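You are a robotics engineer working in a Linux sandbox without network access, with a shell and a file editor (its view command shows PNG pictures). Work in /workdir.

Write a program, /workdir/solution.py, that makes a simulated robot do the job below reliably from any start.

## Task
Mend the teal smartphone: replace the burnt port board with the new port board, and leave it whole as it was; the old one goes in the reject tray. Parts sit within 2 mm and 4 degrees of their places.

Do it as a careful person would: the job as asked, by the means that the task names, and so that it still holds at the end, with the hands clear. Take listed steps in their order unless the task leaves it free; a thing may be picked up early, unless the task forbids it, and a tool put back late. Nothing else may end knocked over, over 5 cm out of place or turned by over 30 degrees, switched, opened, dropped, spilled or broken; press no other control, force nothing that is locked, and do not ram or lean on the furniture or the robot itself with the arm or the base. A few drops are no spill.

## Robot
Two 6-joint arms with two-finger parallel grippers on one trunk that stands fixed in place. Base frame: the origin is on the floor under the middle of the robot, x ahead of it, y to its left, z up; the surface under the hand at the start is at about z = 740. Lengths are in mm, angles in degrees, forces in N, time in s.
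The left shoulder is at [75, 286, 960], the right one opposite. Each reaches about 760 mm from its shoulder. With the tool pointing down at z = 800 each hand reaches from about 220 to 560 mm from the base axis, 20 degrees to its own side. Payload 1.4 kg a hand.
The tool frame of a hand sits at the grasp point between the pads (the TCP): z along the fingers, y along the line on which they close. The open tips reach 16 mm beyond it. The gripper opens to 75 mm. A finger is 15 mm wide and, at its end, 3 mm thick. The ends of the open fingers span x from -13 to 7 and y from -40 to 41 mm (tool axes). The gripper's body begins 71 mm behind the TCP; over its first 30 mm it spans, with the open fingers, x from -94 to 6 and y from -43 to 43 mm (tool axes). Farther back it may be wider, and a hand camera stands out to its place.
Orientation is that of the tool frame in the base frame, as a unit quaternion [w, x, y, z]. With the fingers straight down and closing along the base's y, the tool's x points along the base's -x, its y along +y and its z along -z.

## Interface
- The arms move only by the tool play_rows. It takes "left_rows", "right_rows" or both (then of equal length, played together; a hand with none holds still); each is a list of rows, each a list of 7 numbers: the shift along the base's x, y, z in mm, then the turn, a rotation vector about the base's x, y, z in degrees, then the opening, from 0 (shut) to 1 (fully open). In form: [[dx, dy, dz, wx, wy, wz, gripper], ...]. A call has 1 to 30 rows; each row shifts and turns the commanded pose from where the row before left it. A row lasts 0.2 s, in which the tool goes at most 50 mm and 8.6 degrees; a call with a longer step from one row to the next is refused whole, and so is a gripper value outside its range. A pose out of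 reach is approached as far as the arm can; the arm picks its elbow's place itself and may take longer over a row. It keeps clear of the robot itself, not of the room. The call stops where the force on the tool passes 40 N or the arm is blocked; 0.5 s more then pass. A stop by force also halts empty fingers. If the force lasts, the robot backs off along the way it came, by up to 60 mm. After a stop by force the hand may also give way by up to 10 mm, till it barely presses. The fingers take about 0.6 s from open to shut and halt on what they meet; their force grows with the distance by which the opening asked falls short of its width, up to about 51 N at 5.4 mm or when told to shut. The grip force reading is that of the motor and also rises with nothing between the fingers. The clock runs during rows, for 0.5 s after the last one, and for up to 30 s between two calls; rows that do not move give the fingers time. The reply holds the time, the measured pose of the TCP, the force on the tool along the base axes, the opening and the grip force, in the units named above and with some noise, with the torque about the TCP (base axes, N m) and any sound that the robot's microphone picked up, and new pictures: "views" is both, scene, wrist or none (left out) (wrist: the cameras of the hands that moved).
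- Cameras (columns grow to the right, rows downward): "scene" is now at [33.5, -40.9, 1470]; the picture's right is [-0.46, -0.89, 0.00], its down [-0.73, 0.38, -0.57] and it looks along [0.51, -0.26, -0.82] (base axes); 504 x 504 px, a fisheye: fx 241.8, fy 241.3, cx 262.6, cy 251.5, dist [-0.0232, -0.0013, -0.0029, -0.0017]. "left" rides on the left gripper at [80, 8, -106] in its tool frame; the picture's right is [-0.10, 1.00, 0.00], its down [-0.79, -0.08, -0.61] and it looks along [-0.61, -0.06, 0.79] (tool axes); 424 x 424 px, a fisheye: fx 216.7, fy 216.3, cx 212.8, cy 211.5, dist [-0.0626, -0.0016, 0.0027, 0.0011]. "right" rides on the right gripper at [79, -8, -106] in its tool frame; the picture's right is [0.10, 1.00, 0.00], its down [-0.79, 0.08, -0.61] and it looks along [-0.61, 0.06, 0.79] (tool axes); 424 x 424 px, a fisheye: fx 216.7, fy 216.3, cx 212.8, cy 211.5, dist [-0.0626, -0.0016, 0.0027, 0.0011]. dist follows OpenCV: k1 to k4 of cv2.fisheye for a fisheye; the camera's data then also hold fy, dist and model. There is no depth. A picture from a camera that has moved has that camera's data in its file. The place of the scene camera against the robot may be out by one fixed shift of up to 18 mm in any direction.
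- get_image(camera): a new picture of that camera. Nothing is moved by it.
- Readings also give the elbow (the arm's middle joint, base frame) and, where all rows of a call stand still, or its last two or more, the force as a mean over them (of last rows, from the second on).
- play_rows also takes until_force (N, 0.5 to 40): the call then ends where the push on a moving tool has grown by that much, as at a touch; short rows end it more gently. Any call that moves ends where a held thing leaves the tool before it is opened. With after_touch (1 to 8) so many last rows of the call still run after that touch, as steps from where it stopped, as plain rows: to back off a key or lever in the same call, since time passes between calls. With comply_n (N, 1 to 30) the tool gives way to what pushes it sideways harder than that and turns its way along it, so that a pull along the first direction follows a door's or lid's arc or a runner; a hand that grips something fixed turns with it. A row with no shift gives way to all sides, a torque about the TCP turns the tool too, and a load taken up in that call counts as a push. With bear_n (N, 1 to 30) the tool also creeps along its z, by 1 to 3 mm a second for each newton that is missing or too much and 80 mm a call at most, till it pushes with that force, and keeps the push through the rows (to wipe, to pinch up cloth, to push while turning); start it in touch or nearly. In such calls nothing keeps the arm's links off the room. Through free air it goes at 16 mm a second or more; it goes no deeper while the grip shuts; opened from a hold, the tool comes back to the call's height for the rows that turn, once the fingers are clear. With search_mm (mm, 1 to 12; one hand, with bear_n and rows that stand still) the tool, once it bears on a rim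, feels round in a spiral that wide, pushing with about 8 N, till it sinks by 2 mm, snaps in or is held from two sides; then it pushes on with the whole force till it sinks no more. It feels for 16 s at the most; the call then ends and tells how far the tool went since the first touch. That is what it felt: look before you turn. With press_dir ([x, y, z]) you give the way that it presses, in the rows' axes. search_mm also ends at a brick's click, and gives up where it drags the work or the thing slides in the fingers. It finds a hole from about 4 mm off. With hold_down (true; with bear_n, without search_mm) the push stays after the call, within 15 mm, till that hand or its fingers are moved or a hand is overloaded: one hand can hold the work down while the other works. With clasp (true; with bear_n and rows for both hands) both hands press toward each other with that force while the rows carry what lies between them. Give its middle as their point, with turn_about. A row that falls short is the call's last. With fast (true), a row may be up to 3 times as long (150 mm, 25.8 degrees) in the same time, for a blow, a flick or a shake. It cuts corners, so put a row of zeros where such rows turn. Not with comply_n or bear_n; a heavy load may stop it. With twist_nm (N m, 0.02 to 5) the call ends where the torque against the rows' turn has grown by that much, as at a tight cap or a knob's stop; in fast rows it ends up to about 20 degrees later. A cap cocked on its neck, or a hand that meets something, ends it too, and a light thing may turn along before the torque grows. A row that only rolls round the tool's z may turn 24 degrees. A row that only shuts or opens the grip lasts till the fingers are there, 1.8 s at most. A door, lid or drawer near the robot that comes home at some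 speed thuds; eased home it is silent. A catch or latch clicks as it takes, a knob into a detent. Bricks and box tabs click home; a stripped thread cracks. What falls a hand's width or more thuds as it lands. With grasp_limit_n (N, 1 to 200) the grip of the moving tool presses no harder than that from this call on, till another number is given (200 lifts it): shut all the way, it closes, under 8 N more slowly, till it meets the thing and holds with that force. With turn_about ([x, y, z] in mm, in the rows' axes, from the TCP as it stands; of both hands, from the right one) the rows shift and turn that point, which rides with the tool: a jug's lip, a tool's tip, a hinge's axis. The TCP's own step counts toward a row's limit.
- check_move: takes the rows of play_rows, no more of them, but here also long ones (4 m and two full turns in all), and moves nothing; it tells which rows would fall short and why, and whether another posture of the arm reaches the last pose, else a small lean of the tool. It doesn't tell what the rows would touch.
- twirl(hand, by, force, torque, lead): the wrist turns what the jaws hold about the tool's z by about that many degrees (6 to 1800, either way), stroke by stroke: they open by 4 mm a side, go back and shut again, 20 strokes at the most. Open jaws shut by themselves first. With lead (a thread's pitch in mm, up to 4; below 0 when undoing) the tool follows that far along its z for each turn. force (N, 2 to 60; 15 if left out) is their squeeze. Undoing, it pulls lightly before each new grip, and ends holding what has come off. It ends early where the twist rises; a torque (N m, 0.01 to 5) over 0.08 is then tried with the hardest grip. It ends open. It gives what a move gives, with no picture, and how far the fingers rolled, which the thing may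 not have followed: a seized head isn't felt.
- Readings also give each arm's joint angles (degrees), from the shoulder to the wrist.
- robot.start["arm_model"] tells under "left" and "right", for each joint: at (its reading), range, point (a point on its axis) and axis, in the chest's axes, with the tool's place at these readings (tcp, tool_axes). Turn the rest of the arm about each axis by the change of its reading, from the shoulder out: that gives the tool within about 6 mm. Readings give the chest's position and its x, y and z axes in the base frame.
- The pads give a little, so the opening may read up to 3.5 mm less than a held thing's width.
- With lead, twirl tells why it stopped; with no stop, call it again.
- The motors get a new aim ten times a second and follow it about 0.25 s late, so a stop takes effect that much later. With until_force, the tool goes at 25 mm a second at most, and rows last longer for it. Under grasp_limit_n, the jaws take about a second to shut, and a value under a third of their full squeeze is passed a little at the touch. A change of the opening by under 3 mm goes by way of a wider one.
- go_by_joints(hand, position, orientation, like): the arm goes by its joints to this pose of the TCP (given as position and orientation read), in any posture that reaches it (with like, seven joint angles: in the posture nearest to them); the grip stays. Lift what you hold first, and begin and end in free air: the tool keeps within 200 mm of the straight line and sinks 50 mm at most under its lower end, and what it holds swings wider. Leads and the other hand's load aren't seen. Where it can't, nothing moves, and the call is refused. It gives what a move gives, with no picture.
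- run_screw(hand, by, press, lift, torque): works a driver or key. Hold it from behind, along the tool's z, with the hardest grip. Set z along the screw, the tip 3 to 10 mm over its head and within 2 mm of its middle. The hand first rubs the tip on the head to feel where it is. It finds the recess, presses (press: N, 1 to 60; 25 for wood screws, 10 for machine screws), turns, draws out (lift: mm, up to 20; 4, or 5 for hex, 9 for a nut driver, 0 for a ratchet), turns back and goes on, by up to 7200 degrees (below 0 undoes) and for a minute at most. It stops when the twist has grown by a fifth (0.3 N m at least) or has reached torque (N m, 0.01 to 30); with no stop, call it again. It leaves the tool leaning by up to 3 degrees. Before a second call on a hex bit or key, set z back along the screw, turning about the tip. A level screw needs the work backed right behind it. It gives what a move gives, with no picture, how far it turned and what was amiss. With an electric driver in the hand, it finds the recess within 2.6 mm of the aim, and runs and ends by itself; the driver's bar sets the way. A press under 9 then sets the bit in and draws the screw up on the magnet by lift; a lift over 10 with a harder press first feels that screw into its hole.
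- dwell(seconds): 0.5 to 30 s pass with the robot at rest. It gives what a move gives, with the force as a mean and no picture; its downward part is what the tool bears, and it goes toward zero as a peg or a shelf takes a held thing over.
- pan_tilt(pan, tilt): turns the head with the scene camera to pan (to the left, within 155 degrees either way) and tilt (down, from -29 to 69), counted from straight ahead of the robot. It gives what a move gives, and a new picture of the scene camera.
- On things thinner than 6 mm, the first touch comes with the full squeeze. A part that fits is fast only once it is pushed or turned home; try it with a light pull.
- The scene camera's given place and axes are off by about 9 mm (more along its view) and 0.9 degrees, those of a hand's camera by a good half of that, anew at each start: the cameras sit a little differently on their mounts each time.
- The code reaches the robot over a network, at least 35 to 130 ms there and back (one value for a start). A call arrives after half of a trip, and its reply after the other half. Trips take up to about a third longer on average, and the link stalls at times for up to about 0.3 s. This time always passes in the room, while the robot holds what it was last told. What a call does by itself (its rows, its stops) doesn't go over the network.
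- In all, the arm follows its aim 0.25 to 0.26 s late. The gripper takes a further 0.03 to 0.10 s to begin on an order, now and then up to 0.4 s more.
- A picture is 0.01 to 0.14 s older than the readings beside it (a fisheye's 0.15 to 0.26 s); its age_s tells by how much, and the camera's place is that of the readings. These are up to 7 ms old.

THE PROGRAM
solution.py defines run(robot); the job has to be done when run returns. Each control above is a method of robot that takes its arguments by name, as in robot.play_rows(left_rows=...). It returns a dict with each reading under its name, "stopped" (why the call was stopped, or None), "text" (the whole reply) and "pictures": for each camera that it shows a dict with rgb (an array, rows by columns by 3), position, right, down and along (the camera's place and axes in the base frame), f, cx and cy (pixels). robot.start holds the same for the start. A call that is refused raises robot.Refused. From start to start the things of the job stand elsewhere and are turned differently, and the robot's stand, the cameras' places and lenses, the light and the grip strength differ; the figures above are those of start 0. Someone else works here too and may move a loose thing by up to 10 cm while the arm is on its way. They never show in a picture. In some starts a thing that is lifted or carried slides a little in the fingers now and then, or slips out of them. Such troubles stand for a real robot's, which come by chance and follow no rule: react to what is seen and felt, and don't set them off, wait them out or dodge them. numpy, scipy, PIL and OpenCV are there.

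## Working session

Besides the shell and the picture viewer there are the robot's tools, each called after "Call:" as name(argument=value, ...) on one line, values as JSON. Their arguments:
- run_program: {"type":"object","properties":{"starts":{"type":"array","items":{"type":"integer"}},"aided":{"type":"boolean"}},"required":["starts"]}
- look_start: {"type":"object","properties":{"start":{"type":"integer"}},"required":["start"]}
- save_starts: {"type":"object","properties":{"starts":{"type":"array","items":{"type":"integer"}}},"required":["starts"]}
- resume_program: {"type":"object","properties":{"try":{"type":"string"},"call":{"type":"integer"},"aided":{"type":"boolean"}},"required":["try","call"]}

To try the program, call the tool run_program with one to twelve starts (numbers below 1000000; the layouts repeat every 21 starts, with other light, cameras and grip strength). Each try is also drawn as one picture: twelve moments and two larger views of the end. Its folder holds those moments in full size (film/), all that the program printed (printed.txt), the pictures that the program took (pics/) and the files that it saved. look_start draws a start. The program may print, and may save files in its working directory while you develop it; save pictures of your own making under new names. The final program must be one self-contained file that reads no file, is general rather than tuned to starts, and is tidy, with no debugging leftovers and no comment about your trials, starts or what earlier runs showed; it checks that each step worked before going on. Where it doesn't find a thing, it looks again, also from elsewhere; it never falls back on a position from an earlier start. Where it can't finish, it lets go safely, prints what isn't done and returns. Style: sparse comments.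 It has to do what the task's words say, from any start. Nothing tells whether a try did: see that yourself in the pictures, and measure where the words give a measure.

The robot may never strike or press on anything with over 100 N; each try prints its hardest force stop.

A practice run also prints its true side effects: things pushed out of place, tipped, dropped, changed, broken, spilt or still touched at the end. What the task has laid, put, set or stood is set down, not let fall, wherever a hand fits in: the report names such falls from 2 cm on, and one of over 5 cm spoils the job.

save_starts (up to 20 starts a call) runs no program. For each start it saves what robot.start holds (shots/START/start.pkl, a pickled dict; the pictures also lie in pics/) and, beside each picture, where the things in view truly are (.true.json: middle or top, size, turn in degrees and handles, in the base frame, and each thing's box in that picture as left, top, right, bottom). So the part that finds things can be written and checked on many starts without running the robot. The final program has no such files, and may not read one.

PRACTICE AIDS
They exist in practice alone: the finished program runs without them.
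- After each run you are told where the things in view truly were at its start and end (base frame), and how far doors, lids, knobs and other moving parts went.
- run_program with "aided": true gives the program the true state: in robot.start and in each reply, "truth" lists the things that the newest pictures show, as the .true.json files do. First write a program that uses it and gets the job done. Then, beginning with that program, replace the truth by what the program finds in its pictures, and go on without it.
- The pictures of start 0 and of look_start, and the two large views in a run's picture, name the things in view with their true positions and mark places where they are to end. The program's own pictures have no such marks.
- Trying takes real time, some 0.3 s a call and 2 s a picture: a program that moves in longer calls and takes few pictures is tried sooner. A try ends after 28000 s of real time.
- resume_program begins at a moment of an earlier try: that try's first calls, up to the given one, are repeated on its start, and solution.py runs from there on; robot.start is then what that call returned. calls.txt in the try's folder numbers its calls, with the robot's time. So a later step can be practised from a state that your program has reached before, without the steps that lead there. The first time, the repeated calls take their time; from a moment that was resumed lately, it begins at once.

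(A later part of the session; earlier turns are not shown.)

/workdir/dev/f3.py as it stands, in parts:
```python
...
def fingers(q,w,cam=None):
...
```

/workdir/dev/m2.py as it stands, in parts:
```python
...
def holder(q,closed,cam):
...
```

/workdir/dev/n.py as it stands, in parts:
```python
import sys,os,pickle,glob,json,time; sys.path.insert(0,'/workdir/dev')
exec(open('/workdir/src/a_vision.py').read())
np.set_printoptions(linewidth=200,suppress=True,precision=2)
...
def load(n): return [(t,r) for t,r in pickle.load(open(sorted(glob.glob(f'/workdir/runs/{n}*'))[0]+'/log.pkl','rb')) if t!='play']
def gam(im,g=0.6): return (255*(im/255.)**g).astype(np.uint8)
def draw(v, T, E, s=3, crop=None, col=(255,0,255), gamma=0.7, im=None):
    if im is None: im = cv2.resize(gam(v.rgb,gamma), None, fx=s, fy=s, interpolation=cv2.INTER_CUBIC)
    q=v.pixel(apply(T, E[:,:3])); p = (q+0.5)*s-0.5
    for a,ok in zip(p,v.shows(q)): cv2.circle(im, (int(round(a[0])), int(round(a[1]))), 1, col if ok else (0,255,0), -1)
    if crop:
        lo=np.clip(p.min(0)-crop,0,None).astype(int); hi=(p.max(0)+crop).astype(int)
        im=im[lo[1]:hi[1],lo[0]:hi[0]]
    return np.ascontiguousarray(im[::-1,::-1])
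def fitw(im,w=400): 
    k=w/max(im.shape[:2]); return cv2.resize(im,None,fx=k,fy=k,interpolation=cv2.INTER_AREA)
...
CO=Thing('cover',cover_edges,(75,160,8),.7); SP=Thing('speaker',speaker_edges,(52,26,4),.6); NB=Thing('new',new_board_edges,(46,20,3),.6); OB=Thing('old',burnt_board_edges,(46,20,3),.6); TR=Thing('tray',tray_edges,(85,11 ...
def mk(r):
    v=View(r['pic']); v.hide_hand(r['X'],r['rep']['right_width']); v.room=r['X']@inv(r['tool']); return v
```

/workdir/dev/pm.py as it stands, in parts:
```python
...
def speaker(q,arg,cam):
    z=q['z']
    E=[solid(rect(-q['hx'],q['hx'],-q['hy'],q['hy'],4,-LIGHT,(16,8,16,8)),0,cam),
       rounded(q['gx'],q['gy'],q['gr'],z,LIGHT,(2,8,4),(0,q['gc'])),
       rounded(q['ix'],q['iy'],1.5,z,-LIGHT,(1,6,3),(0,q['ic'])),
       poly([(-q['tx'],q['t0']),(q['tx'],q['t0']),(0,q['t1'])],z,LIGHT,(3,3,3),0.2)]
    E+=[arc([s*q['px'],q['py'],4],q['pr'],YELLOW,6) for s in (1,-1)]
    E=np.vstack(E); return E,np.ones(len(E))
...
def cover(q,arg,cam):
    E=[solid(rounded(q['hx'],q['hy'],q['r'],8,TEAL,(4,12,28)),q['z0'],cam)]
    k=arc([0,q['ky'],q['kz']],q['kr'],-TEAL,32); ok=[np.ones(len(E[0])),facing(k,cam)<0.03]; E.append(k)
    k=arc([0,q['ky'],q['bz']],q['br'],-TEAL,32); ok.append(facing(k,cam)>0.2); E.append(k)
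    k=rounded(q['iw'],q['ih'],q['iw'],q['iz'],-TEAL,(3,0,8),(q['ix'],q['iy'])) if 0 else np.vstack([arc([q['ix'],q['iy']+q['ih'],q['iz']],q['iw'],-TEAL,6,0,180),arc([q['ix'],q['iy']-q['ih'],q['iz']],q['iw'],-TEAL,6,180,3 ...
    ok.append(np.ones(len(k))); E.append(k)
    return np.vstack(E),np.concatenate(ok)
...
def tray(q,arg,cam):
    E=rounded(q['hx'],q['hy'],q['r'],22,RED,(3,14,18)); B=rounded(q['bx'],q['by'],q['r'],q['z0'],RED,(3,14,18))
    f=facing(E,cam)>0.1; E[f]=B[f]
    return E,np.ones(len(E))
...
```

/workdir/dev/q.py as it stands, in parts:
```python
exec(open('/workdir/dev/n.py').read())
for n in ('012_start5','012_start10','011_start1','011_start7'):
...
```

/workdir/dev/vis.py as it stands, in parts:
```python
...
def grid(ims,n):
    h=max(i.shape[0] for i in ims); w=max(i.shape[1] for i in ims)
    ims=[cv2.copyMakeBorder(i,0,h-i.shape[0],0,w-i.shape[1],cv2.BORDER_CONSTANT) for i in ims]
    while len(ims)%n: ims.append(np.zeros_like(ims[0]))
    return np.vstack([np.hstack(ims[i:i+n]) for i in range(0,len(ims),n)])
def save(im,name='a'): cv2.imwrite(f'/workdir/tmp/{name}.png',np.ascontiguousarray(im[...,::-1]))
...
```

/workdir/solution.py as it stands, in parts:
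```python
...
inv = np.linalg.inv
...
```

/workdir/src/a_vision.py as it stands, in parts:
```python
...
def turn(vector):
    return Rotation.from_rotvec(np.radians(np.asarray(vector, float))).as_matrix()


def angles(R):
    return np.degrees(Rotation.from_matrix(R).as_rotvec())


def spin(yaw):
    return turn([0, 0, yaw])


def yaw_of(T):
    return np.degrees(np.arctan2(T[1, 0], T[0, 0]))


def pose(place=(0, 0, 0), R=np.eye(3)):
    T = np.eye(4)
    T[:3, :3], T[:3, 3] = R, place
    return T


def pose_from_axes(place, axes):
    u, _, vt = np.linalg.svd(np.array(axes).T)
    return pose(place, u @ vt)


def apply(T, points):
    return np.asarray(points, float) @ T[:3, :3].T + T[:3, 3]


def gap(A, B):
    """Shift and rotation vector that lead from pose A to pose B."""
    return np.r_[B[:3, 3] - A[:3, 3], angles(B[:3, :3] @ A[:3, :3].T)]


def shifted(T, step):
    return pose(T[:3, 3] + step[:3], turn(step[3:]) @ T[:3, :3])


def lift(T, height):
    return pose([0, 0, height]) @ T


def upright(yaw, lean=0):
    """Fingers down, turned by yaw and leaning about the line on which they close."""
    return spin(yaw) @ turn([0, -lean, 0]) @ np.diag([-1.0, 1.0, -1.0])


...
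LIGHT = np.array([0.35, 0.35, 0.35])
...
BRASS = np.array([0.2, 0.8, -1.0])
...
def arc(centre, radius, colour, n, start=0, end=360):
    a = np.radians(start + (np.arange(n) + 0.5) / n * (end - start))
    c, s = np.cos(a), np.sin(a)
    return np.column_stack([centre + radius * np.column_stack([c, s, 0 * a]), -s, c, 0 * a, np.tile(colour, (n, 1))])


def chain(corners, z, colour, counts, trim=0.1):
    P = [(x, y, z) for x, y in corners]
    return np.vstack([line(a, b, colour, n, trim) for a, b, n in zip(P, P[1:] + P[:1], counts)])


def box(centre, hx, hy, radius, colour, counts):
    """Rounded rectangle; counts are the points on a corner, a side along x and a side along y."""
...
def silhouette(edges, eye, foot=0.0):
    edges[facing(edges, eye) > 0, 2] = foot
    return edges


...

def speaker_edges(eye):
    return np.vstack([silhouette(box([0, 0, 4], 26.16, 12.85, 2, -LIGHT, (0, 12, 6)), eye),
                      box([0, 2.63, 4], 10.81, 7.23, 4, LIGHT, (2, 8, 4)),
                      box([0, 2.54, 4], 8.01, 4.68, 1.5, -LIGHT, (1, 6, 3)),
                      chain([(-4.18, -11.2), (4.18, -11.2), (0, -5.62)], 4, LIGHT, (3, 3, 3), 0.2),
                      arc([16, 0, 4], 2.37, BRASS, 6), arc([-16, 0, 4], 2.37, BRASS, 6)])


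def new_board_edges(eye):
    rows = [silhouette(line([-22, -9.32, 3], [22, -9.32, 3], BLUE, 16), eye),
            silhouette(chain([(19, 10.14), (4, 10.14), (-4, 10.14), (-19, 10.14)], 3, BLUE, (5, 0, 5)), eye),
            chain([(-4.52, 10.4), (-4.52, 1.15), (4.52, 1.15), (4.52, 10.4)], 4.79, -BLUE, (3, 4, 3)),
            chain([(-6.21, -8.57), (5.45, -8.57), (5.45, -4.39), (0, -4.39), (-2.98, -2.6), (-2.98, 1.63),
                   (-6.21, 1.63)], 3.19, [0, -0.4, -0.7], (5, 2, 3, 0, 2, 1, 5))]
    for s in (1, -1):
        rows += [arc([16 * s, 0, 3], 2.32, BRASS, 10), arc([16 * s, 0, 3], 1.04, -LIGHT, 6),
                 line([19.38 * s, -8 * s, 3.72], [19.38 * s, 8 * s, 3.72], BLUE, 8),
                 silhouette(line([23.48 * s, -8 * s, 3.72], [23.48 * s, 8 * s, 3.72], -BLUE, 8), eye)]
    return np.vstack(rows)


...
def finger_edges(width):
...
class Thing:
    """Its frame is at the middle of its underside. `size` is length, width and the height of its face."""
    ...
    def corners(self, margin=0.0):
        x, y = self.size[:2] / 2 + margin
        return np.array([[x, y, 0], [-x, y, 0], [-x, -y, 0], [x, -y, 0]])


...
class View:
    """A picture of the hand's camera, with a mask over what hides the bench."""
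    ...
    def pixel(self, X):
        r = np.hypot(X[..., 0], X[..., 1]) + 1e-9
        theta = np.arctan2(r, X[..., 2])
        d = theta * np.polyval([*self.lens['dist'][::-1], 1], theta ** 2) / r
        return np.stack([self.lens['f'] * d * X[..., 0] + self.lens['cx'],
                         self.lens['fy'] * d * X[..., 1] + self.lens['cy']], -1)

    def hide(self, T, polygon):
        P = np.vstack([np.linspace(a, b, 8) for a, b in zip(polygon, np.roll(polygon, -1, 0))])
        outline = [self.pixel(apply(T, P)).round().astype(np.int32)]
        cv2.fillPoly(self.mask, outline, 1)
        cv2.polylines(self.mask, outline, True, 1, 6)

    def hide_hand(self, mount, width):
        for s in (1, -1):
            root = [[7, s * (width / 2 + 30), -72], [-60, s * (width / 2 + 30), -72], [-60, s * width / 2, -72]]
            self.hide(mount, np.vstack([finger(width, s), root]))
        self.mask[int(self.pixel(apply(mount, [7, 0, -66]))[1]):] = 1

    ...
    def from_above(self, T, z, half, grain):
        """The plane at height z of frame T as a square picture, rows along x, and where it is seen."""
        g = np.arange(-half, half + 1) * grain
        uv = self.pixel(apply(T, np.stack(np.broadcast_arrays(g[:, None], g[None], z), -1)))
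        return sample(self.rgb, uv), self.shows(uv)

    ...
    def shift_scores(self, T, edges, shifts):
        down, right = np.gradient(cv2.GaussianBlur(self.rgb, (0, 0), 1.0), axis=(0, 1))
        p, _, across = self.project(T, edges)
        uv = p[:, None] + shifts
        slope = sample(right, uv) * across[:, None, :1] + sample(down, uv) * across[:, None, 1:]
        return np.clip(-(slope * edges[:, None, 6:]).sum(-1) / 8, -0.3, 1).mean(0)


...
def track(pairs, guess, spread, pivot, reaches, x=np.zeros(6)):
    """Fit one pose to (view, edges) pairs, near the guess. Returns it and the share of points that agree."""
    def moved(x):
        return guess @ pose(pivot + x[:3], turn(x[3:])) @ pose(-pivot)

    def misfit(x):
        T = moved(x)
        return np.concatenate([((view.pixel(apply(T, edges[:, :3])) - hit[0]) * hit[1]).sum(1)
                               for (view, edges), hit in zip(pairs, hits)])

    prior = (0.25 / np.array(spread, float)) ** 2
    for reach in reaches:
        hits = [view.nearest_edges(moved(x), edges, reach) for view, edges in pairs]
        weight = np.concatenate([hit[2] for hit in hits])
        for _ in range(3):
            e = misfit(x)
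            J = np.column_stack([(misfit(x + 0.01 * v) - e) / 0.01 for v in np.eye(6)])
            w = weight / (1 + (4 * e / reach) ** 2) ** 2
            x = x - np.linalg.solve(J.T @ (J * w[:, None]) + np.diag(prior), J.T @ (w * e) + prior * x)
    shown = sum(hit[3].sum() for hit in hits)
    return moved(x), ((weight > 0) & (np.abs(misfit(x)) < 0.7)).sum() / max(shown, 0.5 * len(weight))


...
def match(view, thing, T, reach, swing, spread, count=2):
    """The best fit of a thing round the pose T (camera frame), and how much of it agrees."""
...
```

```bash
cd /workdir; python - <<'E'
s=open('src/a_vision.py').read()
a=s.index('def speaker_edges'); b=s.index('def new_board_edges')
s=s[:a]+'''def speaker_edges(eye):
    return np.vstack([silhouette(box([0, 0, 4], 25.56, 12.55, 2, -LIGHT, (0, 12, 6)), eye),
                      box([0, 2.62, 4], 10.56, 7.06, 3.9, LIGHT, (2, 8, 4)),
                      box([0, 2.53, 4], 7.83, 4.57, 1.5, -LIGHT, (1, 6, 3)),
                      chain([(-4.08, -10.9), (4.08, -10.9), (0, -5.45)], 4, LIGHT, (3, 3, 3), 0.2),
                      arc([15.7, 0, 4], 2.3, BRASS, 6), arc([-15.7, 0, 4], 2.3, BRASS, 6)])


'''+s[b:]
s=s.replace("max(shown, 0.5 * len(weight))","max(shown, 0.65 * len(weight))")
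open('src/a_vision.py','w').write(s)
E
cat > src/b_arm.py <<'E'


# ---------------------------------------------------------------- the arm


class Arm:
    """The right arm, in the frame of its readings. Commands lead each joint by its friction band."""

    JOINTS = [0, 1, 3, 4, 5, 6]
    BAND = np.array([0.25, 0.85, 0.35, 0.35, 0.25, 0.38])
    TURNOVER = np.array([0.15, 0.15, 0.3, 0.3, 0.5, 0.4])

    def __init__(self, robot):
        self.robot, self.opening, self.heard = robot, 75.0, ''
        model, chest = robot.start['arm_model']['right'], np.array(robot.start['chest position'])
        self.zero, self.limits, points, axes = (np.array(model[key])[self.JOINTS]
                                                for key in ('at', 'range', 'point', 'axis'))
        self.points, self.axes = points + chest, axes / norm(axes, axis=1, keepdims=True)
        self.tip = pose_from_axes(model['tcp'] + chest, model['tool_axes'])
        self.read(robot.start)
        self.restart()

    def forward(self, q):
        T, axes, points = np.eye(4), [], []
        for axis, point, R in zip(self.axes, self.points, turn(self.axes * (q - self.zero)[:, None])):
            axes.append(T[:3, :3] @ axis)
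            points.append(apply(T, point))
            T = T @ pose(point - R @ point, R)
        T = T @ self.tip
        return T, np.vstack([np.radians(np.cross(axes, T[:3, 3] - points)).T, np.transpose(axes)])

    def inverse(self, T, q):
        for _ in range(20):
            now, J = self.forward(q)
            error = gap(now, T)
            if np.abs(error).max() < 1e-3:
                break
            step = np.linalg.solve(J.T @ J + 1e-4 * np.eye(6), J.T @ error)
            q = q + step / max(1, np.abs(step).max() / 15)
        return q

    def bearing(self, T):
        x, y = T[:2, 3] - self.points[0, :2]
        return np.degrees(np.arctan2(y, x))

    def strain(self, T):
        """Zero for an easy pose; it grows as the elbow straightens or a joint nears its limit."""
        q = self.inverse(T, np.array([self.bearing(T), 40, 80, 60, 90, -50]))
        if np.abs(gap(self.forward(q)[0], T)).max() > 0.1:
            return 1000
        margin = np.minimum(q - self.limits[:, 0], self.limits[:, 1] - q).min()
        return 0.05 * max(0, 58 - q[2]) ** 2 + 100 * (q[2] < 36) + 100 * (margin < 5)

    def read(self, reply):
        w, x, y, z = reply['right_orientation']
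        self.pose = pose(reply['right_position'], Rotation.from_quat([x, y, z, w]).as_matrix())
        self.q = self.inverse(self.pose, np.array(reply['right_joint angles'])[self.JOINTS])
        self.width, self.push = reply['right_width'], reply['right_ft_force'][2]
        self.reply = reply  #D

    def restart(self):
        self.aim, self.aim_q, self.command = self.pose, self.q, self.pose
        self.side, self.offset = np.zeros(6), np.zeros(6)

    def play(self, steps, **options):
        rows = []
        for step in steps:
            n = int(max(norm(step[:3]) / 45, norm(step[3:]) / 8)) + 1
            rows += [[*map(float, step / n), min(self.opening / 75, 1.0)]] * n
        for i in range(0, len(rows), 30):
            reply = self.robot.play_rows(right_rows=rows[i:i + 30], **options)
            self.read(reply)
            self.heard += ' '.join(part for part in reply['text'].split('\n') if 'heard' in part)
            extra(reply)  #D
            if reply['stopped']:
                self.restart()
                break

    def glide(self, *goals, step=25, flip=True):
        """Straight lines through the goals. Without flip, the joints are taken to keep their directions."""
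        steps = []
        for goal in goals:
            way = gap(self.aim, goal)
            n = int(max(norm(way[:3]) / step, norm(way[3:]) / 6)) + 1
            for k in range(1, n + 1):
                q = self.inverse(shifted(self.aim, way * k / n), self.aim_q)
                self.side = np.clip(self.side + flip * (q - self.aim_q) / self.TURNOVER, -1, 1)
                command = self.forward(q + self.offset + self.side * self.BAND)[0]
                steps.append(gap(self.command, command))
                self.aim_q, self.command = q, command
            self.aim = goal
        self.play(steps + [np.zeros(6)])

    def learn(self):
        """Add most of the present error to later commands. Only for a hand in free air."""
        error = gap(self.pose, self.aim)
        error[:3] = 0.75 * np.clip(error[:3], -8, 8)
        error[3:] -= np.clip(error[3:], -0.3, 0.3)
        self.offset = self.offset + np.linalg.solve(self.forward(self.aim_q)[1], error)

    def jaws(self, opening):
        self.opening = opening
        self.play([np.zeros(6)] * (3 if opening else 4), grasp_limit_n=30)
E
cat > src/c_job.py <<'E'


# ---------------------------------------------------------------- the job
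# The room frame has x and y of the readings, and z upward from the mat.

CARRY = 39
TRAY_FLOOR = 4
BOARD_HOME = pose([0, 63.5, 19])
KNOB_TOP = 28.7


class Unfinished(Exception):
    pass


class Retry(Exception):
    """The part has left the fingers, or was not where it should be."""


class Job:
    def __init__(self, robot):
        self.robot, self.arm = robot, Arm(robot)
        picture = robot.start['pictures']['right']
        camera = pose_from_axes(picture['position'], [picture[axis] for axis in ('right', 'down', 'along')])
        self.mount = inv(camera) @ self.arm.pose
        self.height, self.tilt = 748.0, np.eye(3)
        self.holder = Thing('phone', phone_edges, (114, 199, 15.3), 0.7)
        self.tray = Thing('reject tray', tray_edges, (85, 110, 22), 0.75)
        self.cover = Thing('back cover', cover_edges, (75, 160, 8), 0.65, 34, pose([0, 0, 19]))
        self.speaker = Thing('speaker', speaker_edges, (52, 26, 4), 0.6, 52, lift(BOARD_HOME, 3))
        self.burnt = Thing('burnt board', burnt_board_edges, (46, 20, 3), 0.58, 46, BOARD_HOME)
        self.new = Thing('new board', new_board_edges, (46, 20, 3), 0.6, 46, BOARD_HOME)
        self.cover.at_home = self.speaker.at_home = self.burnt.at_home = True
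        self.held, self.grip = None, None

    # ---- moving

    def true_tilt(self, T):
        Z = spin(self.arm.bearing(T))
        return Z @ self.tilt @ Z.T

    def tool(self):
        T = self.arm.pose
        return pose(T[:3, 3] - [0, 0, self.height], self.true_tilt(T) @ T[:3, :3])

    def reading(self, T):
        return pose(T[:3, 3] + [0, 0, self.height], self.true_tilt(T).T @ T[:3, :3])

    def go(self, *goals, free=True, **options):
        self.arm.glide(*map(self.reading, goals), **options)
        say('go', goals[-1][:3, 3].round(), gap(goals[-1], self.tool()).round(1), self.arm.push, self.arm.width, self.arm.reply['clock'])  #D
        if free:
            self.arm.learn()
        if self.held and self.arm.width < self.held.width - 5:
            self.held.pose, self.held = self.tool() @ inv(self.grip), None
            raise Retry

    def lowest(self, T):
        """Height of the fingertips, or of the held part, with the tool at T."""
        points = [[x, s * (self.arm.width / 2 + 3), 16] for x in (-7, 7) for s in (1, -1)]
        if self.held:
            points += list(apply(inv(self.grip), self.held.corners()))
        return apply(T, points)[:, 2].min()

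    def at_height(self, T, height):
        return lift(T, height - self.lowest(T))

    def clearance(self):
        return 66 if self.cover.at_home else CARRY

    def rise(self):
        for _ in range(3):
            if self.lowest(self.tool()) < self.clearance() - 6:
                self.go(self.at_height(self.tool(), self.clearance()), step=6)

    def travel(self, T):
        self.rise()
        over = self.at_height(T, max(self.lowest(T), self.clearance()))
        self.go(over, T)

    def above(self, T, height):
        """A slanted way down keeps the base joint turning one way, so that its play stays taken up."""
        return pose(spin(self.arm.bearing(T)) @ [0, -0.35 * height, height]) @ T

    def easiest(self, options):
        """Of (cost, tool poses, value) options, the value of the one that the arm does best."""
        best = (np.inf, None)
        for cost, poses, value in sorted(options, key=lambda option: option[0]):
            if cost < best[0]:
                total = cost + max(self.arm.strain(self.reading(T)) for T in poses)
                best = min(best, (total, value), key=lambda b: b[0])
        say('easiest', round(best[0], 1))  #D
        return best[1] if best[0] < 1000 else None

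    # ---- looking

    def look(self):
        view = View(self.robot.get_image(camera='right')['pictures']['right'])
        view.room = self.mount @ inv(self.tool())
        view.hide_hand(self.mount, self.arm.width)
        shot(self, view)  #D
        if self.held:
            guess = self.mount @ inv(self.grip)
            T, quality = match(view, self.held, guess, 8, 3, (1, 4, 1.5, 3, 1, 1))
            say('  held', self.held.name, round(quality, 2), gap(np.eye(4), inv(guess) @ T))  #D
            note('held', self.held.name, T, quality)  #D
            if quality > 0.7 * self.held.enough:
                self.grip = inv(T) @ self.mount
            view.hide(self.mount @ inv(self.grip) @ pose([0, 0, self.held.size[2]]), self.held.corners(1))
        return view

    def calibrate(self):
        """Find the camera's true place on the hand from the outlines of the fingers."""
        pairs, shifts = [], np.mgrid[-20:21, -20:21].reshape(2, -1).T
        for opening in (10, 42, 75):
            self.arm.jaws(opening)
            pairs.append((View(self.robot.get_image(camera='right')['pictures']['right']), finger_edges(self.arm.width)))
        depths = (-8, -4, 0, 4, 8)
        scores = np.array([sum(view.shift_scores(lift(self.mount, z), edges, shifts) for view, edges in pairs)
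                           for z in depths])
        k, i = np.unravel_index(scores.argmax(), scores.shape)
        start = np.r_[shifts[i] * 140 / pairs[0][0].lens['f'], depths[k]] @ self.mount[:3, :3]
        mount, quality = track(pairs, self.mount, [3.3] * 3 + [0.35] * 3, inv(self.mount)[:3, 3], (6, 4, 3, 2, 2),
                               np.r_[start, 0, 0, 0])
        say('calibrate', round(quality, 2), inv(mount)[:3, 3])  #D
        if quality > 0.7:
            self.mount = mount
        return quality > 0.7

    def level_on(self, T):
        """From the holder's pose in the camera, correct the height and the tilt of the readings."""
        seen, read = inv(T) @ self.mount, self.arm.pose
        Y, Z = spin(-angles(seen[:3, :3] @ read[:3, :3].T)[2]), spin(self.arm.bearing(read))
        self.holder.pose = pose((read[:3, 3] - Y @ seen[:3, 3]) * [1, 1, 0], Y)
        self.height = read[2, 3] - seen[2, 3]
        self.tilt = Z.T @ Y @ seen[:3, :3] @ read[:3, :3].T @ Z

    def where(self, thing):
        return self.holder.pose @ thing.home if thing.at_home else thing.pose

    def sight(self, view, thing, around=None):
        """Update a thing's pose from a view: close to its last pose, or anywhere round a point."""
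        thing = self.holder if thing.at_home else thing
        if thing is self.holder:
            levels, spread = [0], (10, 10, 8, 3, 3, 4)
        elif thing is self.tray:
            levels, spread = [0], (10, 10, 2, 1.5, 1.5, 10)
        else:
            levels, spread = [0, 9, 20], (10, 10, 3, 2, 2, 10)
        if around is None:
            T, quality = match(view, thing, view.room @ thing.pose, 18, 8, spread)
        else:
            T, quality = max((match(view, thing, view.room @ pose([*around[:2], z]), 150, 180, spread, 4)
                              for z in levels), key=lambda fit: fit[1])
        found = inv(view.room) @ T
        say('  sight', thing.name, round(quality, 2), 'wide' if around is not None else gap(thing.pose, found), found[:3, 3], round(yaw_of(found), 1))  #D
        note('sight', thing.name, T, quality)  #D
        if quality < thing.enough:
            return False
        if thing is self.holder:
            self.level_on(T)
            view.room = self.mount @ inv(self.tool())
        else:
            thing.pose = pose(found[:3, 3], spin(yaw_of(found)))
        return True

    def survey(self, point):
        """Take a picture in which a point of the bench lies clear of the fingers."""
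        eye, options = inv(self.mount)[:3, 3], []
        for yaw in (90, 60, 30, 0):
            for lean in (0, 12, 24):
                T = self.at_height(pose(R=upright(yaw, lean)), CARRY + 2 if self.held else 80)
                start, sightline = apply(T, eye), T[:3, :3] @ [-0.25, 0, 1]
                T[:2, 3] = point[:2] - (start - sightline * start[2] / sightline[2])[:2]
                options.append((lean + abs(yaw - 90) / 6, [T], T))
        T = self.easiest(options)
        if T is not None:
            self.travel(T)
        return self.look()

    def find(self, thing, first=None):
        """Look round the place where a thing was last seen, then over the whole bench."""
        centre = self.where(thing)[:3, 3] if first is None else first
        for offset in ((0, 0), (0, 80), (0, -80), (70, 0), (-70, 0)):
            point = centre + [*offset, 0]
            if self.sight(self.survey(point), thing, point):
                return
        for y in (200, 70, -70, -200):
            point = apply(self.holder.pose, [-30, y, 0])
            if self.sight(self.survey(point), thing, point):
                return
        raise Unfinished(f'the {thing.name} is not to be seen')

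    def find_phone(self):
        home = self.tool()
        for shift in ((0, 0), (0, 120), (0, -120), (90, 0), (-50, 0)):
            if any(shift):
                self.go(pose([*shift, 0]) @ home)
            view = self.look()
            ahead = self.tool()[:3, 3] * [1, 1, 0] + [110, 0, 0]
            T, quality = match(view, self.holder, view.room @ pose(ahead), 240, 180, (30, 30, 30, 8, 8, 10), 4)
            say('phone', round(quality, 2))  #D
            if quality > 0.65:
                return self.level_on(T)
        raise Unfinished('the phone is not to be seen')

    def free_spot(self, part, wishes):
        """A pose on bare mat, with room for the fingers, near one of the wished places beside the holder."""
        half, grain = 80, 2.0
        footprint = np.maximum(part.size[:2] + 16, [part.width + 30, 0]) / grain
        for wish in wishes:
            T = self.holder.pose @ pose([*wish, 0])
            view = self.survey(T[:3, 3])
            image, shown = view.from_above(view.room @ T, 0, half, grain)
            red, _, blue = cv2.GaussianBlur(image, (0, 0), 1.5).transpose(2, 0, 1)
            bare = (shown & (blue > 1.25 * red)).astype(np.uint8)
            fits = cv2.erode(bare, np.ones(footprint.astype(int) // 2 * 2 + 1, np.uint8), borderValue=0)
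            places = (np.argwhere(fits) - half) * grain
            note('bare', part.name, bare, image)  #D
            if len(places):
                say('spot', wish, places[norm(places, axis=1).argmin()])  #D
                return T @ pose([*places[norm(places, axis=1).argmin()], 0])
        raise Unfinished(f'there is no room for the {part.name}')

    # ---- handling

    def choose_grip(self, part, places):
        """The tool's pose in the part's frame: round the cover's knob, or at the ends of a small part."""
        grips = []
        if part is self.cover:
            for yaw in (90, 75, 60, 105, 45, 120):
                grips += [(abs(yaw - 90) / 10 + lean, pose([0, 8, 30], upright(yaw, lean))) for lean in (0, 5, 10, 15)]
        else:
            for yaw in (90, 270):
                for lean in range(0, 28, 2):
                    R = upright(yaw, lean)
                    place = [0, -(R @ [min(3.5, lean / 4), 0, 16])[1], -(R @ [7, 0, 16])[2]]
                    grips.append((lean + (yaw - 90) / 2, pose(place, R)))
        grip = self.easiest([(cost, [lift(P, h) @ G for P in places for h in (0, 25)], G) for cost, G in grips])
        if grip is None:
            raise Unfinished(f'the {part.name} is out of reach')
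        return grip

    def pick(self, part, destination):
        grip = self.choose_grip(part, [self.where(part), destination])
        self.arm.opening = 62 if part is self.cover else part.width + 14
        sink = 0 if part is self.cover else 2.5
        for height in (40, 25, 14, 6):
            goal = self.above(lift(self.where(part) @ grip, -sink), height)
            if height == 40:
                self.travel(goal)
            else:
                self.go(goal, step=4, flip=height == 25)
            if height in (40, 14) and not self.sight(self.look(), part):
                raise Retry
        self.go(lift(self.where(part) @ grip, -sink), step=4, flip=False, free=False)
        miss = (inv(self.where(part)) @ self.tool())[:3, 3] - grip[:3, 3]
        say('miss', miss)  #D
        if abs(miss[0]) > 5 or abs(miss[1]) > 3.5 or not -4.5 < miss[2] < 1 + 4 * (part is self.cover):
            raise Retry
        self.arm.jaws(0)
        if abs(self.arm.width - part.width) > 3:
            self.arm.jaws(part.width + 14)
            raise Retry
        actual = inv(self.where(part)) @ self.tool()
        if part is self.cover:
            R = actual[:3, :3]
            place = actual[:3, 3] - R[:, 1] * ((actual[:3, 3] - [0, 8, 0]) @ R[:, 1])
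        else:
            place = actual[:3, 3] * [0, 1, 1]
            R = grip[:3, :3]
        self.held, self.grip = part, pose(place, R)
        part.pose, part.at_home = self.where(part), False
        self.holder.edges = holder_edges
        self.go(lift(self.tool(), 14), step=3, free=False)
        self.rise()

    def release(self):
        part, self.held = self.held, None
        part.pose = self.tool() @ inv(self.grip)
        self.arm.jaws(62 if part is self.cover else part.width + 10)

    def lower(self, goal):
        """Go down until the held part rests, as it would with the tool at the goal."""
        self.go(self.above(goal, 18), step=6)
        self.go(self.above(goal, 7), step=4, flip=False)
        for depth in (4, 9):
            self.go(lift(goal, -depth), step=4, flip=False, free=False)
            if gap(goal, self.tool())[2] < 3:
                return True
        return False

    def set_aside(self, part, wishes):
        spot = self.free_spot(part, wishes)
        self.pick(part, spot)
        self.travel(self.at_height(spot @ self.grip, CARRY))
        self.look()
        self.lower(spot @ self.grip)
        self.release()
        self.rise()
        if not self.sight(self.look(), part):
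            raise Retry

    def over_tray(self):
        """A tool pose with the burnt board on the middle of the tray's floor, leaning in where that is far."""
        centre, options = self.tray.pose[:3, 3], []
        inward = spin(self.arm.bearing(self.tray.pose)) @ [0, -1, 0]
        for yaw in (90, 110, 130, 145, 60):
            for lean in range(0, 40, 4):
                T = pose(R=turn(inward * lean) @ upright(yaw))
                T[:2, 3] = centre[:2] - (T @ inv(self.grip))[:2, 3]
                T = self.at_height(T, TRAY_FLOOR)
                options.append((lean + abs(yaw - 90) / 20, [T, lift(T, CARRY)], T))
        goal = self.easiest(options)
        if goal is None:
            raise Unfinished('the reject tray is out of reach')
        return goal

    def discard(self):
        self.pick(self.burnt, self.where(self.burnt))
        self.travel(self.at_height(self.over_tray(), CARRY))
        if not self.sight(self.look(), self.tray):
            raise Retry
        self.lower(self.over_tray())
        self.release()
        self.rise()
        self.sight(self.look(), self.burnt)

    def home_goal(self):
        return self.holder.pose @ self.held.home @ self.grip

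    def seat_error(self):
        error = gap(self.held.home, inv(self.holder.pose) @ self.tool() @ inv(self.grip))
        say('seat error', error)  #D
        return error

    def to_pins(self, top):
        self.travel(self.above(lift(self.home_goal(), top), 22))
        for height in (14, 8, 3):
            if height != 8 and not self.sight(self.look(), self.holder):
                raise Retry
            self.go(self.above(lift(self.home_goal(), top), height), step=4, flip=height == 14)
        self.sight(self.look(), self.holder)
        self.seat_error()
E
cat > dev/dbg.py <<'E'
import pickle, numpy as np
np.set_printoptions(linewidth=200,suppress=True,precision=1)
LOG=[]; OUT=open('out.txt','w'); NCALL=[0]
def say(*a): print(*a,file=OUT,flush=True)
def extra(rep):
    ex=[l for l in rep['text'].split('\n') if not l.startswith(('left_','right_','chest','head','clock','left joints','right joints'))]
    if ex or rep['stopped']: say('   >>',rep['stopped'],ex)
def shot(J,v):
    p={k:x for k,x in v.lens.items()}
    say('look',sum(t=='pic' for t,_ in LOG))
    LOG.append(('pic',dict(pic=p,X=J.mount,tool=J.tool(),rep={k:x for k,x in J.arm.reply.items() if k not in('pictures','text')},H=J.holder.pose,held=J.held and J.held.name,grip=J.grip,notes=[])))
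def note(*a): [r for t,r in LOG if t=='pic'][-1]['notes'].append(a)
def keep(J,tag='end'):
    import copy
    th={k:dict(pose=v.pose,at_home=v.at_home) for k,v in J.__dict__.items() if isinstance(v,Thing)}
    say('KEEP',tag,J.arm.reply['clock'])
    LOG.append(('state',copy.deepcopy(dict(tag=tag,th=th,held=[k for k in th if getattr(J,k) is J.held],J={k:v for k,v in J.__dict__.items() if k not in('robot','arm','held') and k not in th},A={k:v for k,v in J.arm.__dict__.items() if k not in('robot','reply')}))))
def revive(robot,name,tag='end'):
    st=[r for t,r in pickle.load(open(f'/workdir/runs/{name}/log.pkl','rb')) if t=='state' and r['tag']==tag][-1]
    s=robot.start
    if 'right' not in s.get('pictures',{}): s['pictures']={'right':dict(position=[0,0,0],right=[1,0,0],down=[0,1,0],along=[0,0,1])}
    J=Job(robot); J.__dict__.update(st['J']); J.arm.__dict__.update(st['A'])
    for k,v in st['th'].items(): getattr(J,k).__dict__.update(v)
    J.held=getattr(J,st['held'][0]) if st['held'] else None
    if not J.cover.at_home: J.holder.edges=holder_edges
    return J
def dump(): pickle.dump(LOG, open('log.pkl', 'wb'))
E
cat > dev/e9.py <<'E'

def run(robot):
    J=Job(robot); A=J.arm
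    robot.play_rows(left_rows=[list((np.array([280,300,1000])-robot.start['left_position'])/10)+[0,0,0,1]]*10)
    try:
        J.find_phone()
        J.survey(apply(J.holder.pose,[0,-170,0])); J.calibrate()
        J.find(J.holder)
        J.set_aside(J.cover,[(0,-195)])
        J.set_aside(J.speaker,[(-88,-140)])
        J.find(J.tray,apply(J.holder.pose,[-20,180,0]))
        J.discard()
        J.find(J.new,apply(J.holder.pose,[-40,170,0]))
        J.pick(J.new,J.holder.pose@J.new.home)
        keep(J,'new held')
        J.to_pins(6.5)
    finally: keep(J); dump()
E
cat > mk.sh <<'E'
#!/bin/bash
cd /workdir; cat src/a_vision.py src/b_arm.py src/c_job.py dev/dbg.py "$@" > solution.py; python -c "import ast;ast.parse(open('solution.py').read())"
E
chmod +x mk.sh; ./mk.sh dev/e9.py
```

```text
(no output)
```

Call:
run_program(starts=[5,1,7])

```text
start 5: the program ran to its end; ended at 125 s after 91 calls; force stops 0; side effects: ph port is still touched; picture: runs/013_start5/film.png
truly, at the start (base frame, mm): new port board middle [335.0, 50.0, 759.0], turned -90.0 degrees; back cover middle [405.0, -115.0, 782.0], turned -90.0 degrees; scrap top [440.0, 90.0, 752.0], turned -90.0 degrees; phone holder middle [405.0, -115.0, 761.0], turned -90.0 degrees; blue job board middle [385.0, -115.0, 772.0], turned -90.0 degrees; reject tray middle [440.0, 90.0, 759.0], turned -90.0 degrees; folded blue t-shirt middle [301.0, 399.0, 769.0], turned -179.0 degrees; folded blue t-shirt middle [305.0, 393.0, 749.0], turned 179.0 degrees; blue t-shirt middle [512.0, -545.0, 796.0], its own corners (two of the hem, then the upper outer ends) [[449.0, -605.0, 745.0], [497.0, -598.0, 745.0], [631.0, -550.0, 745.0], [512.0, -640.0, 745.0]], the middle of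 its top edge [579.0, -540.0, 815.0], 11% lying open; phone repair leaflet middle [691.0, -18.0, 873.0], turned -90.0 degrees; wash tub middle [521.0, -545.0, 762.0], turned 90.0 degrees
truly, at the end (base frame, mm): new port board middle [408.0, -54.0, 781.0], turned -90.0 degrees; speaker box middle [318.0, -256.0, 750.0], turned -90.0 degrees; back cover middle [405.0, -310.0, 762.0], turned -90.0 degrees; burnt port board middle [443.0, 90.0, 754.0], turned -34.0 degrees; scrap top [440.0, 90.0, 752.0], turned -90.0 degrees; phone holder middle [405.0, -115.0, 761.0], turned -90.0 degrees; blue job board middle [385.0, -115.0, 772.0], turned -90.0 degrees; reject tray middle [440.0, 90.0, 759.0], turned -90.0 degrees; folded blue t-shirt middle [301.0, 399.0, 769.0], turned -179.0 degrees; folded blue t-shirt middle [305.0, 393.0, 749.0], turned 179.0 degrees; phone repair leaflet middle [691.0, -18.0, 873.0], turned -90.0 degrees; red t-shirt middle [600.0, 449.0, 788.0], its own corners (two of the hem, then the upper outer ends) [[714.0, 400.0, 746.0], [594.0, 406.0, 746.0], [616.0, 357.0, 746.0], [697.0, 487.0, 777.0]], the middle of its top edge [652.0, 464.0, 824.0], 12% lying open; wash tub middle [602.0, 458.0, 762.0], turned 90.0 degrees

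start 1: the program ran to its end; ended at 130 s after 97 calls; force stops 0; side effects: ph port is still touched; picture: runs/013_start1/film.png
truly, at the start (base frame, mm): new port board middle [435.0, 50.0, 759.0], turned -90.0 degrees; back cover middle [505.0, -115.0, 782.0], turned -90.0 degrees; scrap top [540.0, 90.0, 752.0], turned -90.0 degrees; blue job board middle [485.0, -115.0, 772.0], turned -90.0 degrees; phone holder middle [505.0, -115.0, 761.0], turned -90.0 degrees; reject tray middle [540.0, 90.0, 759.0], turned -90.0 degrees; folded blue t-shirt middle [401.0, 399.0, 769.0], turned -179.0 degrees; folded blue t-shirt middle [405.0, 393.0, 749.0], turned 179.0 degrees
truly, at the end (base frame, mm): new port board middle [506.0, -56.0, 784.0], turned -92.0 degrees; speaker box middle [427.0, -269.0, 750.0], turned -89.0 degrees; back cover middle [514.0, -319.0, 762.0], turned -90.0 degrees; burnt port board middle [544.0, 85.0, 754.0], turned -33.0 degrees; scrap top [540.0, 90.0, 752.0], turned -90.0 degrees; phone holder middle [505.0, -115.0, 761.0], turned -90.0 degrees; blue job board middle [485.0, -115.0, 772.0], turned -90.0 degrees; reject tray middle [540.0, 90.0, 759.0], turned -90.0 degrees; folded blue t-shirt middle [401.0, 399.0, 769.0], turned -179.0 degrees; phone repair leaflet middle [797.0, -31.0, 873.0], turned -105.0 degrees; folded blue t-shirt middle [405.0, 393.0, 749.0], turned 179.0 degrees

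start 7: the program ran to its end; ended at 124 s after 92 calls; force stops 0; side effects: ph port is still touched; picture: runs/013_start7/film.png
truly, at the start (base frame, mm): new port board middle [385.0, 0.0, 759.0], turned -90.0 degrees; back cover middle [455.0, -165.0, 782.0], turned -90.0 degrees; scrap top [476.0, 20.0, 752.0], turned -104.0 degrees; phone holder middle [455.0, -165.0, 761.0], turned -90.0 degrees; blue job board middle [435.0, -165.0, 772.0], turned -90.0 degrees; reject tray middle [476.0, 20.0, 759.0], turned -104.0 degrees; folded blue t-shirt middle [351.0, 349.0, 769.0], turned -179.0 degrees; folded blue t-shirt middle [355.0, 343.0, 749.0], turned 179.0 degrees; phone repair leaflet middle [710.0, -45.0, 873.0], turned -102.0 degrees
truly, at the end (base frame, mm): new port board middle [457.0, -101.0, 784.0], turned -90.0 degrees; speaker box middle [369.0, -317.0, 750.0], turned -90.0 degrees; back cover middle [451.0, -369.0, 762.0], turned -90.0 degrees; burnt port board middle [478.0, 15.0, 754.0], turned -33.0 degrees; scrap top [476.0, 20.0, 752.0], turned -104.0 degrees; phone holder middle [455.0, -165.0, 761.0], turned -90.0 degrees; blue job board middle [435.0, -165.0, 772.0], turned -90.0 degrees; reject tray middle [476.0, 20.0, 759.0], turned -104.0 degrees; folded blue t-shirt middle [351.0, 349.0, 769.0], turned -179.0 degrees; phone repair leaflet middle [710.0, -45.0, 873.0], turned -102.0 degrees; folded blue t-shirt middle [355.0, 343.0, 749.0], turned 179.0 degrees; red t-shirt middle [650.0, 399.0, 788.0], its own corners (two of the hem, then the upper outer ends) [[764.0, 350.0, 746.0], [644.0, 356.0, 746.0], [666.0, 307.0, 746.0], [747.0, 437.0, 777.0]], the middle of its top edge [702.0, 414.0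, 824.0], 12% lying open
```

```bash
cd /workdir; ls runs | tail -4; cut -c1-140 runs/013_start1/out.txt
```

```text
012_start5
013_start1
013_start5
013_start7
look 0
phone 0.8
easiest 0.0
go [ 504. -259.   96.] [-3.2  0.1 -3.2  0.1  0.4  0.2] 0.2 75.0 7.4
look 1
calibrate 0.89 [  83.2   -8.1 -110.1]
easiest 14.0
go [ 497. -106.   97.] [ 1.8 -2.6  1.2 -0.4  0.4  0.2] -0.5 75.0 16.2
look 2
  sight phone 0.95 wide [ 508.6 -119.6    7.8] 2.2
easiest 0.0
go [ 509. -283.   96.] [ 3.1  3.2  1.7  0.1 -0.1  0.1] -0.4 75.0 19.5
look 3
spot (0, -195) [0. 0.]
easiest 19.0
go [ 515. -125.   89.] [-2.4 -1.4 -0.9 -0.   0.  -0.1] 0.6 62.0 22.1
look 4
  sight phone 0.89 [-1.1  0.8 -1.   0.1  0.  -0.1] [ 509.2 -119.    -1. ] 2.1
go [ 512. -119.   74.] [ 1.4  1.   0.7  0.2 -0.4 -0. ] 1.4 62.0 24.1
go [ 511. -116.   63.] [ 0.8 -0.5 -0.3 -0.1  0.4 -0.1] 2.0 62.0 25.4
look 5
  sight phone 0.81 [ 0.1  0.3  0.2 -0.1 -0.1 -0.1] [ 509.4 -118.9    0.2] 2.0
go [ 510. -113.   55.] [ 0.3 -0.9 -0.5  0.3 -0.   0.1] 1.8 62.0 26.9
go [ 509. -111.   49.] [-0.4  0.7  1.2  0.4  0.1  0.2] 1.4 62.0 28.3
miss [-0.3  0.7  1.2]
   >> None ['heard: pop']
go [ 509. -110.   60.] [ 1.1  0.3 -2.6  0.3 -0.6  0. ] -2.2 33.5 32.2
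go [ 510. -110.   67.] [-3.9 -2.  -5.9 -0.3  0.9 -0. ] -2.0 33.5 33.4
go [ 517. -306.   66.] [ 0.1 -0.3  2.2 -0.4 -0.3 -0.3] -0.4 33.5 36.0
look 6
  held back cover 0.85 [-0.1 -1.1  0.3 -0.4  0.1 -0.1]
go [ 517. -312.   45.] [ 3.7  1.2  1.9 -0.4 -0.6  0.3] 1.6 33.5 37.6
go [ 517. -308.   34.] [ 0.1 -1.7 -0.6 -0.3 -0.4  0.3] 1.6 33.5 39.0
go [ 517. -305.   23.] [-0.9 -2.4  2.  -0.3  0.   0.1] 2.6 33.5 40.3
go [ 517. -308.   57.] [-2.3 -1.3 -3.   0.1  0.3 -0.2] -1.6 61.5 43.6
look 7
  sight back cover 0.84 [-0.1 -2.4 -0.1 -0.2 -0.4 -0.2] [ 516.6 -319.6   -2. ] 2.0
easiest 0.0
go [ 418. -230.   96.] [ 4.   2.4  4.3  0.6 -0.9 -0.1] -0.5 61.5 45.9
look 8
spot (-88, -140) [0. 0.]
easiest 29.2
go [514. -71.  77.] [ 0.1  1.2  4.3 -0.2  0.1 -0. ] 1.7 65.5 48.7
look 9
  sight phone 0.96 [-1.3 -1.1 -4.   0.3 -0.  -0.2] [ 508.1 -119.8   -4. ] 1.8
go [510. -68.  62.] [-1.1 -0.3  0.3 -0.1 -0.1 -0.3] 0.0 65.5 50.5
go [508. -65.  51.] [ 2.9  0.6  8.1  0.5 -1.  -0.4] 0.3 65.5 51.9
look 10
  sight phone 0.89 [ 2.8  2.   2.2  0.2 -0.4 -0. ] [ 510.9 -118.2    2.2] 1.8
go [510. -61.  43.] [-1.  -1.3  2.2 -0.  -0.1 -0.4] 0.2 65.5 53.2
go [509. -59.  37.] [ 1.   1.6  2.5  0.3 -0.4 -0.2] 1.3 65.5 54.4
miss [1.1 1.5 0. ]
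   >> None ['heard: pop']
go [509. -58.  51.] [-1.8  0.2 -8.6 -0.2  0.7  0. ] -1.3 51.5 58.1
go [508. -57.  57.] [ -1.5  -0.2 -10.1  -0.5   1.    0.1] 1.3 51.5 59.0
go [506. -58.  57.] [ -2.9  -1.1 -10.5  -0.3   0.8   0. ] -0.7 51.5 60.0
go [503. -59.  58.] [ 0.1  1.  -3.4 -0.3  0.5  0. ] -0.4 51.5 60.9
go [ 426. -264.   56.] [ 3.2  0.1  3.8 -0.4 -0.6 -0.1] -0.1 51.5 63.7
look 11
  held speaker 0.86 [-0.2  2.3 -1.  -1.4 -0.3 -0.7]
go [ 427. -273.   34.] [-3.2 -0.7 -2.4 -0.6  0.5 -0. ] 1.3 51.5 65.4
go [ 427. -269.   23.] [ 3.  -1.2  0.3 -0.1 -0.5  0.2] 0.8 51.5 66.7
go [ 427. -267.   12.] [ 1.5 -3.4  3.4  0.  -0.3  0.1] 3.2 51.5 68.1
go [ 433. -270.   57.] [-1.1  0.8 -0.4  0.  -0.   0. ] -1.6 62.2 72.2
look 12
  sight speaker 0.99 [ 0.4 -3.5 -1.4 -1.6  0.7  1. ] [ 428.1 -268.5   -2.1] 3.1
easiest 155.0
go [474.  58.  97.] [-1.9 -1.1 -7.7 -0.8  1.1 -0.1] 0.8 62.2 76.1
look 13
  sight reject tray 0.54 wide [532.3  47.1   1.5] 92.3
easiest 1000.0
look 14
  sight reject tray 0.57 wide [533.7  50.1   5.1] 92.9
easiest 24.5
go [477. -27.  97.] [-3.5 -2.3 -1.9 -0.2  0.4 -0.1] -2.3 62.2 78.9
look 15
  sight reject tray 0.91 wide [546.6  92.3  -4.4] -178.2
easiest 28.2
go [515. -71.  74.] [ 3.5  3.3  7.6 -0.1 -0.9  0. ] 1.2 60.2 80.8
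look 16
  sight phone 0.95 [ 2.5 -2.6  0.1 -0.1 -0.3 -0.3] [ 513.  -121.1    0.1] 1.5
go [515. -69.  59.] [-0.   2.4  1.5  0.3 -0.4  0.3] -0.1 60.2 82.5
go [513. -66.  48.] [ 0.7 -0.8  2.   0.2 -0.4  0.5] 1.5 60.2 83.9
look 17
  sight phone 0.85 [-1.7  1.8 -0.1  0.   0.4  0.2] [ 510.9 -119.2   -0.1] 1.7
go [510. -61.  40.] [-0.  -3.5 -2.3  0.2 -0.3 -0.2] 1.0 60.2 85.4
go [509. -60.  34.] [ 1.3 -2.1  2.   0.3 -0.5 -0.4] 0.5 60.2 86.5
miss [ 1.2 -2.1 -0.5]
go [510. -61.  50.] [ 1.6 -1.2  0.1  0.5 -0.2 -0.4] -1.8 45.0 90.5
go [511. -63.  57.] [-0.5 -0.7 -1.1  0.1  0.1 -0.2] -1.8 45.0 91.6
easiest 34.8
go [537.  88.  71.] [-2.   1.3  0.5  0.5  0.3 -0.1] 1.9 45.0 95.2
look 18
  held burnt board 0.6 [ 3.3  3.1 -2.  -4.5  0.1  1.9]
  sight reject tray 0.97 [ 3.9 -7.7  0.3 -2.3 -0.7 -0.6] [550.6  84.6  -4.1] -178.8
easiest 34.0
go [545.  71.  55.] [ 1.   1.1  1.6  0.4 -0.1 -0.1] 0.6 45.0 97.2
go [542.  74.  44.] [ 2.5 -0.2  5.3  0.5 -0.4  0. ] 2.3 45.0 98.5
go [541.  76.  33.] [ 2.  -1.8 -0.3  0.   0.1  0.2] 1.0 45.0 99.9
go [545.  77.  68.] [ 0.1 -2.  -6.7 -0.2  0.2 -0.1] -1.8 56.0 103.3
go [545.  75.  68.] [-1.1 -1.7 -3.3 -0.6  0.5  0. ] -1.2 56.0 104.2
look 19
  sight burnt board 0.39 [  7.8 -15.2  13.9  16.    1.5  -6.2] [560.4  67.7  29.3] 45.8
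easiest 30.4
go [455.  47.  97.] [-0.5  3.   0.4  0.2 -0.2 -0.2] 0.2 56.0 108.3
look 20
  sight new board 0.91 wide [444.6  39.4   5.8] -0.0
easiest 28.5
go [454.  25.  61.] [-2.  -0.4  1.5 -0.1 -0.5 -0. ] 0.8 60.0 112.9
look 21
  sight new board 0.81 [-3.1  1.4  1.4 -4.4  0.2  2.6] [441.5  40.7   7.3] 2.6
go [447.  30.  47.] [ 0.3  0.3  0.6 -0.2  0.1 -0.4] 1.4 60.0 114.5
go [445.  33.  36.] [ 3.2 -0.1  1.1 -0.1 -0.1  0.1] 1.3 60.0 116.0
look 22
  sight new board 0.75 [-1.8  2.2  1.1 -4.9  0.2  0.4] [439.7  42.9   8.4] 3.0
go [441.  38.  29.] [ 0.3  0.2  0.8  0.1 -0.2  0.4] 1.2 60.0 117.4
go [440.  39.  23.] [ 0.2  0.4  1.5  0.3 -0.5  0.7] 1.6 60.0 118.6
miss [ 0.2  0.4 -1. ]
go [439.  40.  35.] [-3.9 -2.4 -5.  -0.3  0.6  0.2] -2.2 45.5 122.1
go [435.  37.  57.] [-2.9 -0.4 -4.6 -0.2  0.1  0.2] -1.7 45.5 123.7
KEEP new held 123.7
go [513. -66.  60.] [ 1.8 -1.5  0.7 -0.4 -0.1 -0.2] 0.7 45.5 125.8
look 23
  held new board 0.72 [-0.4  3.1 -0.9 -0.8  0.5  0.9]
  sight phone 0.86 [ 1.2 -1.4  0.3  0.  -0.2 -0.2] [ 512.4 -120.7    0.3] 1.5
go [513. -68.  53.] [-0.2  0.9 -1.3 -0.   0.1  0.1] -1.4 45.5 127.2
go [512. -66.  47.] [ 0.9 -0.7  2.5 -0.   0.  -0.1] -0.2 45.5 128.3
look 24
  held new board 0.61 [ 0.1  0.3  0.  -0.6  0.2 -0.5]
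  sight phone 0.74 [-0.5 -0.1 -1.   0.1  0.1 -0.1] [ 511.7 -120.7   -1. ] 1.5
go [511. -65.  42.] [ 0.8  0.3  2.4 -0.  -0.1 -0.5] -0.8 45.5 129.6
look 25
  held new board 0.65 [ 0.  -0.8  0.2 -1.5  0.5 -0.6]
  sight phone 0.73 [ 0.   0.8  0.1 -0.1 -0.3  0. ] [ 511.8 -120.1    0.1] 1.5
seat error [ 1.5 -2.2 12.  -1.4  0.7 -1.1]
KEEP end 129.6
```

```bash
cd /workdir; cat > dev/show.py <<'E'
exec(open('/workdir/dev/n.py').read())
# show.py run idx... [c]  : overlays of the logged fits
K={'phone':None,'back cover':CO,'speaker':SP,'new board':NB,'burnt board':OB,'reject tray':TR}
L=[r for t,r in load(sys.argv[1]) if t=='pic']; crop='c' in sys.argv
ims=[]
for i in [int(a) for a in sys.argv[2:] if a.lstrip('-').isdigit()]:
    r=L[i]; v=mk(r); s=5 if crop else 2; im=None; txt=str(i)
    im=cv2.resize(gam(v.rgb,0.75),None,fx=s,fy=s,interpolation=cv2.INTER_CUBIC)
    if 'n' not in sys.argv:
      for n in r['notes']:
        if n[0] in('held','sight'):
            th=K[n[1]] or HO; draw(v,n[2],th.edges(inv(n[2])[:3,3]),s,im=im,col=(255,0,255) if n[0]=='sight' else (255,255,0)); txt+=f' {n[1][:5]} {n[3]:.2f}'
    if crop:
        c=v.pixel(apply(r['X'],[0,0,16])); im=im[int((c[1]-60)*s):int((c[1]+45)*s),int((c[0]-65)*s):int((c[0]+65)*s)]
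    im=fitw(np.ascontiguousarray(im[::-1,::-1]),520); cv2.putText(im,txt,(5,15),0,0.5,(255,255,0),1); ims.append(im)
save(grid(ims,min(3,len(ims))))
E
python dev/show.py 013_start1 5 10 13 15 18 19 20 22 25
```

```text
(no output)
```

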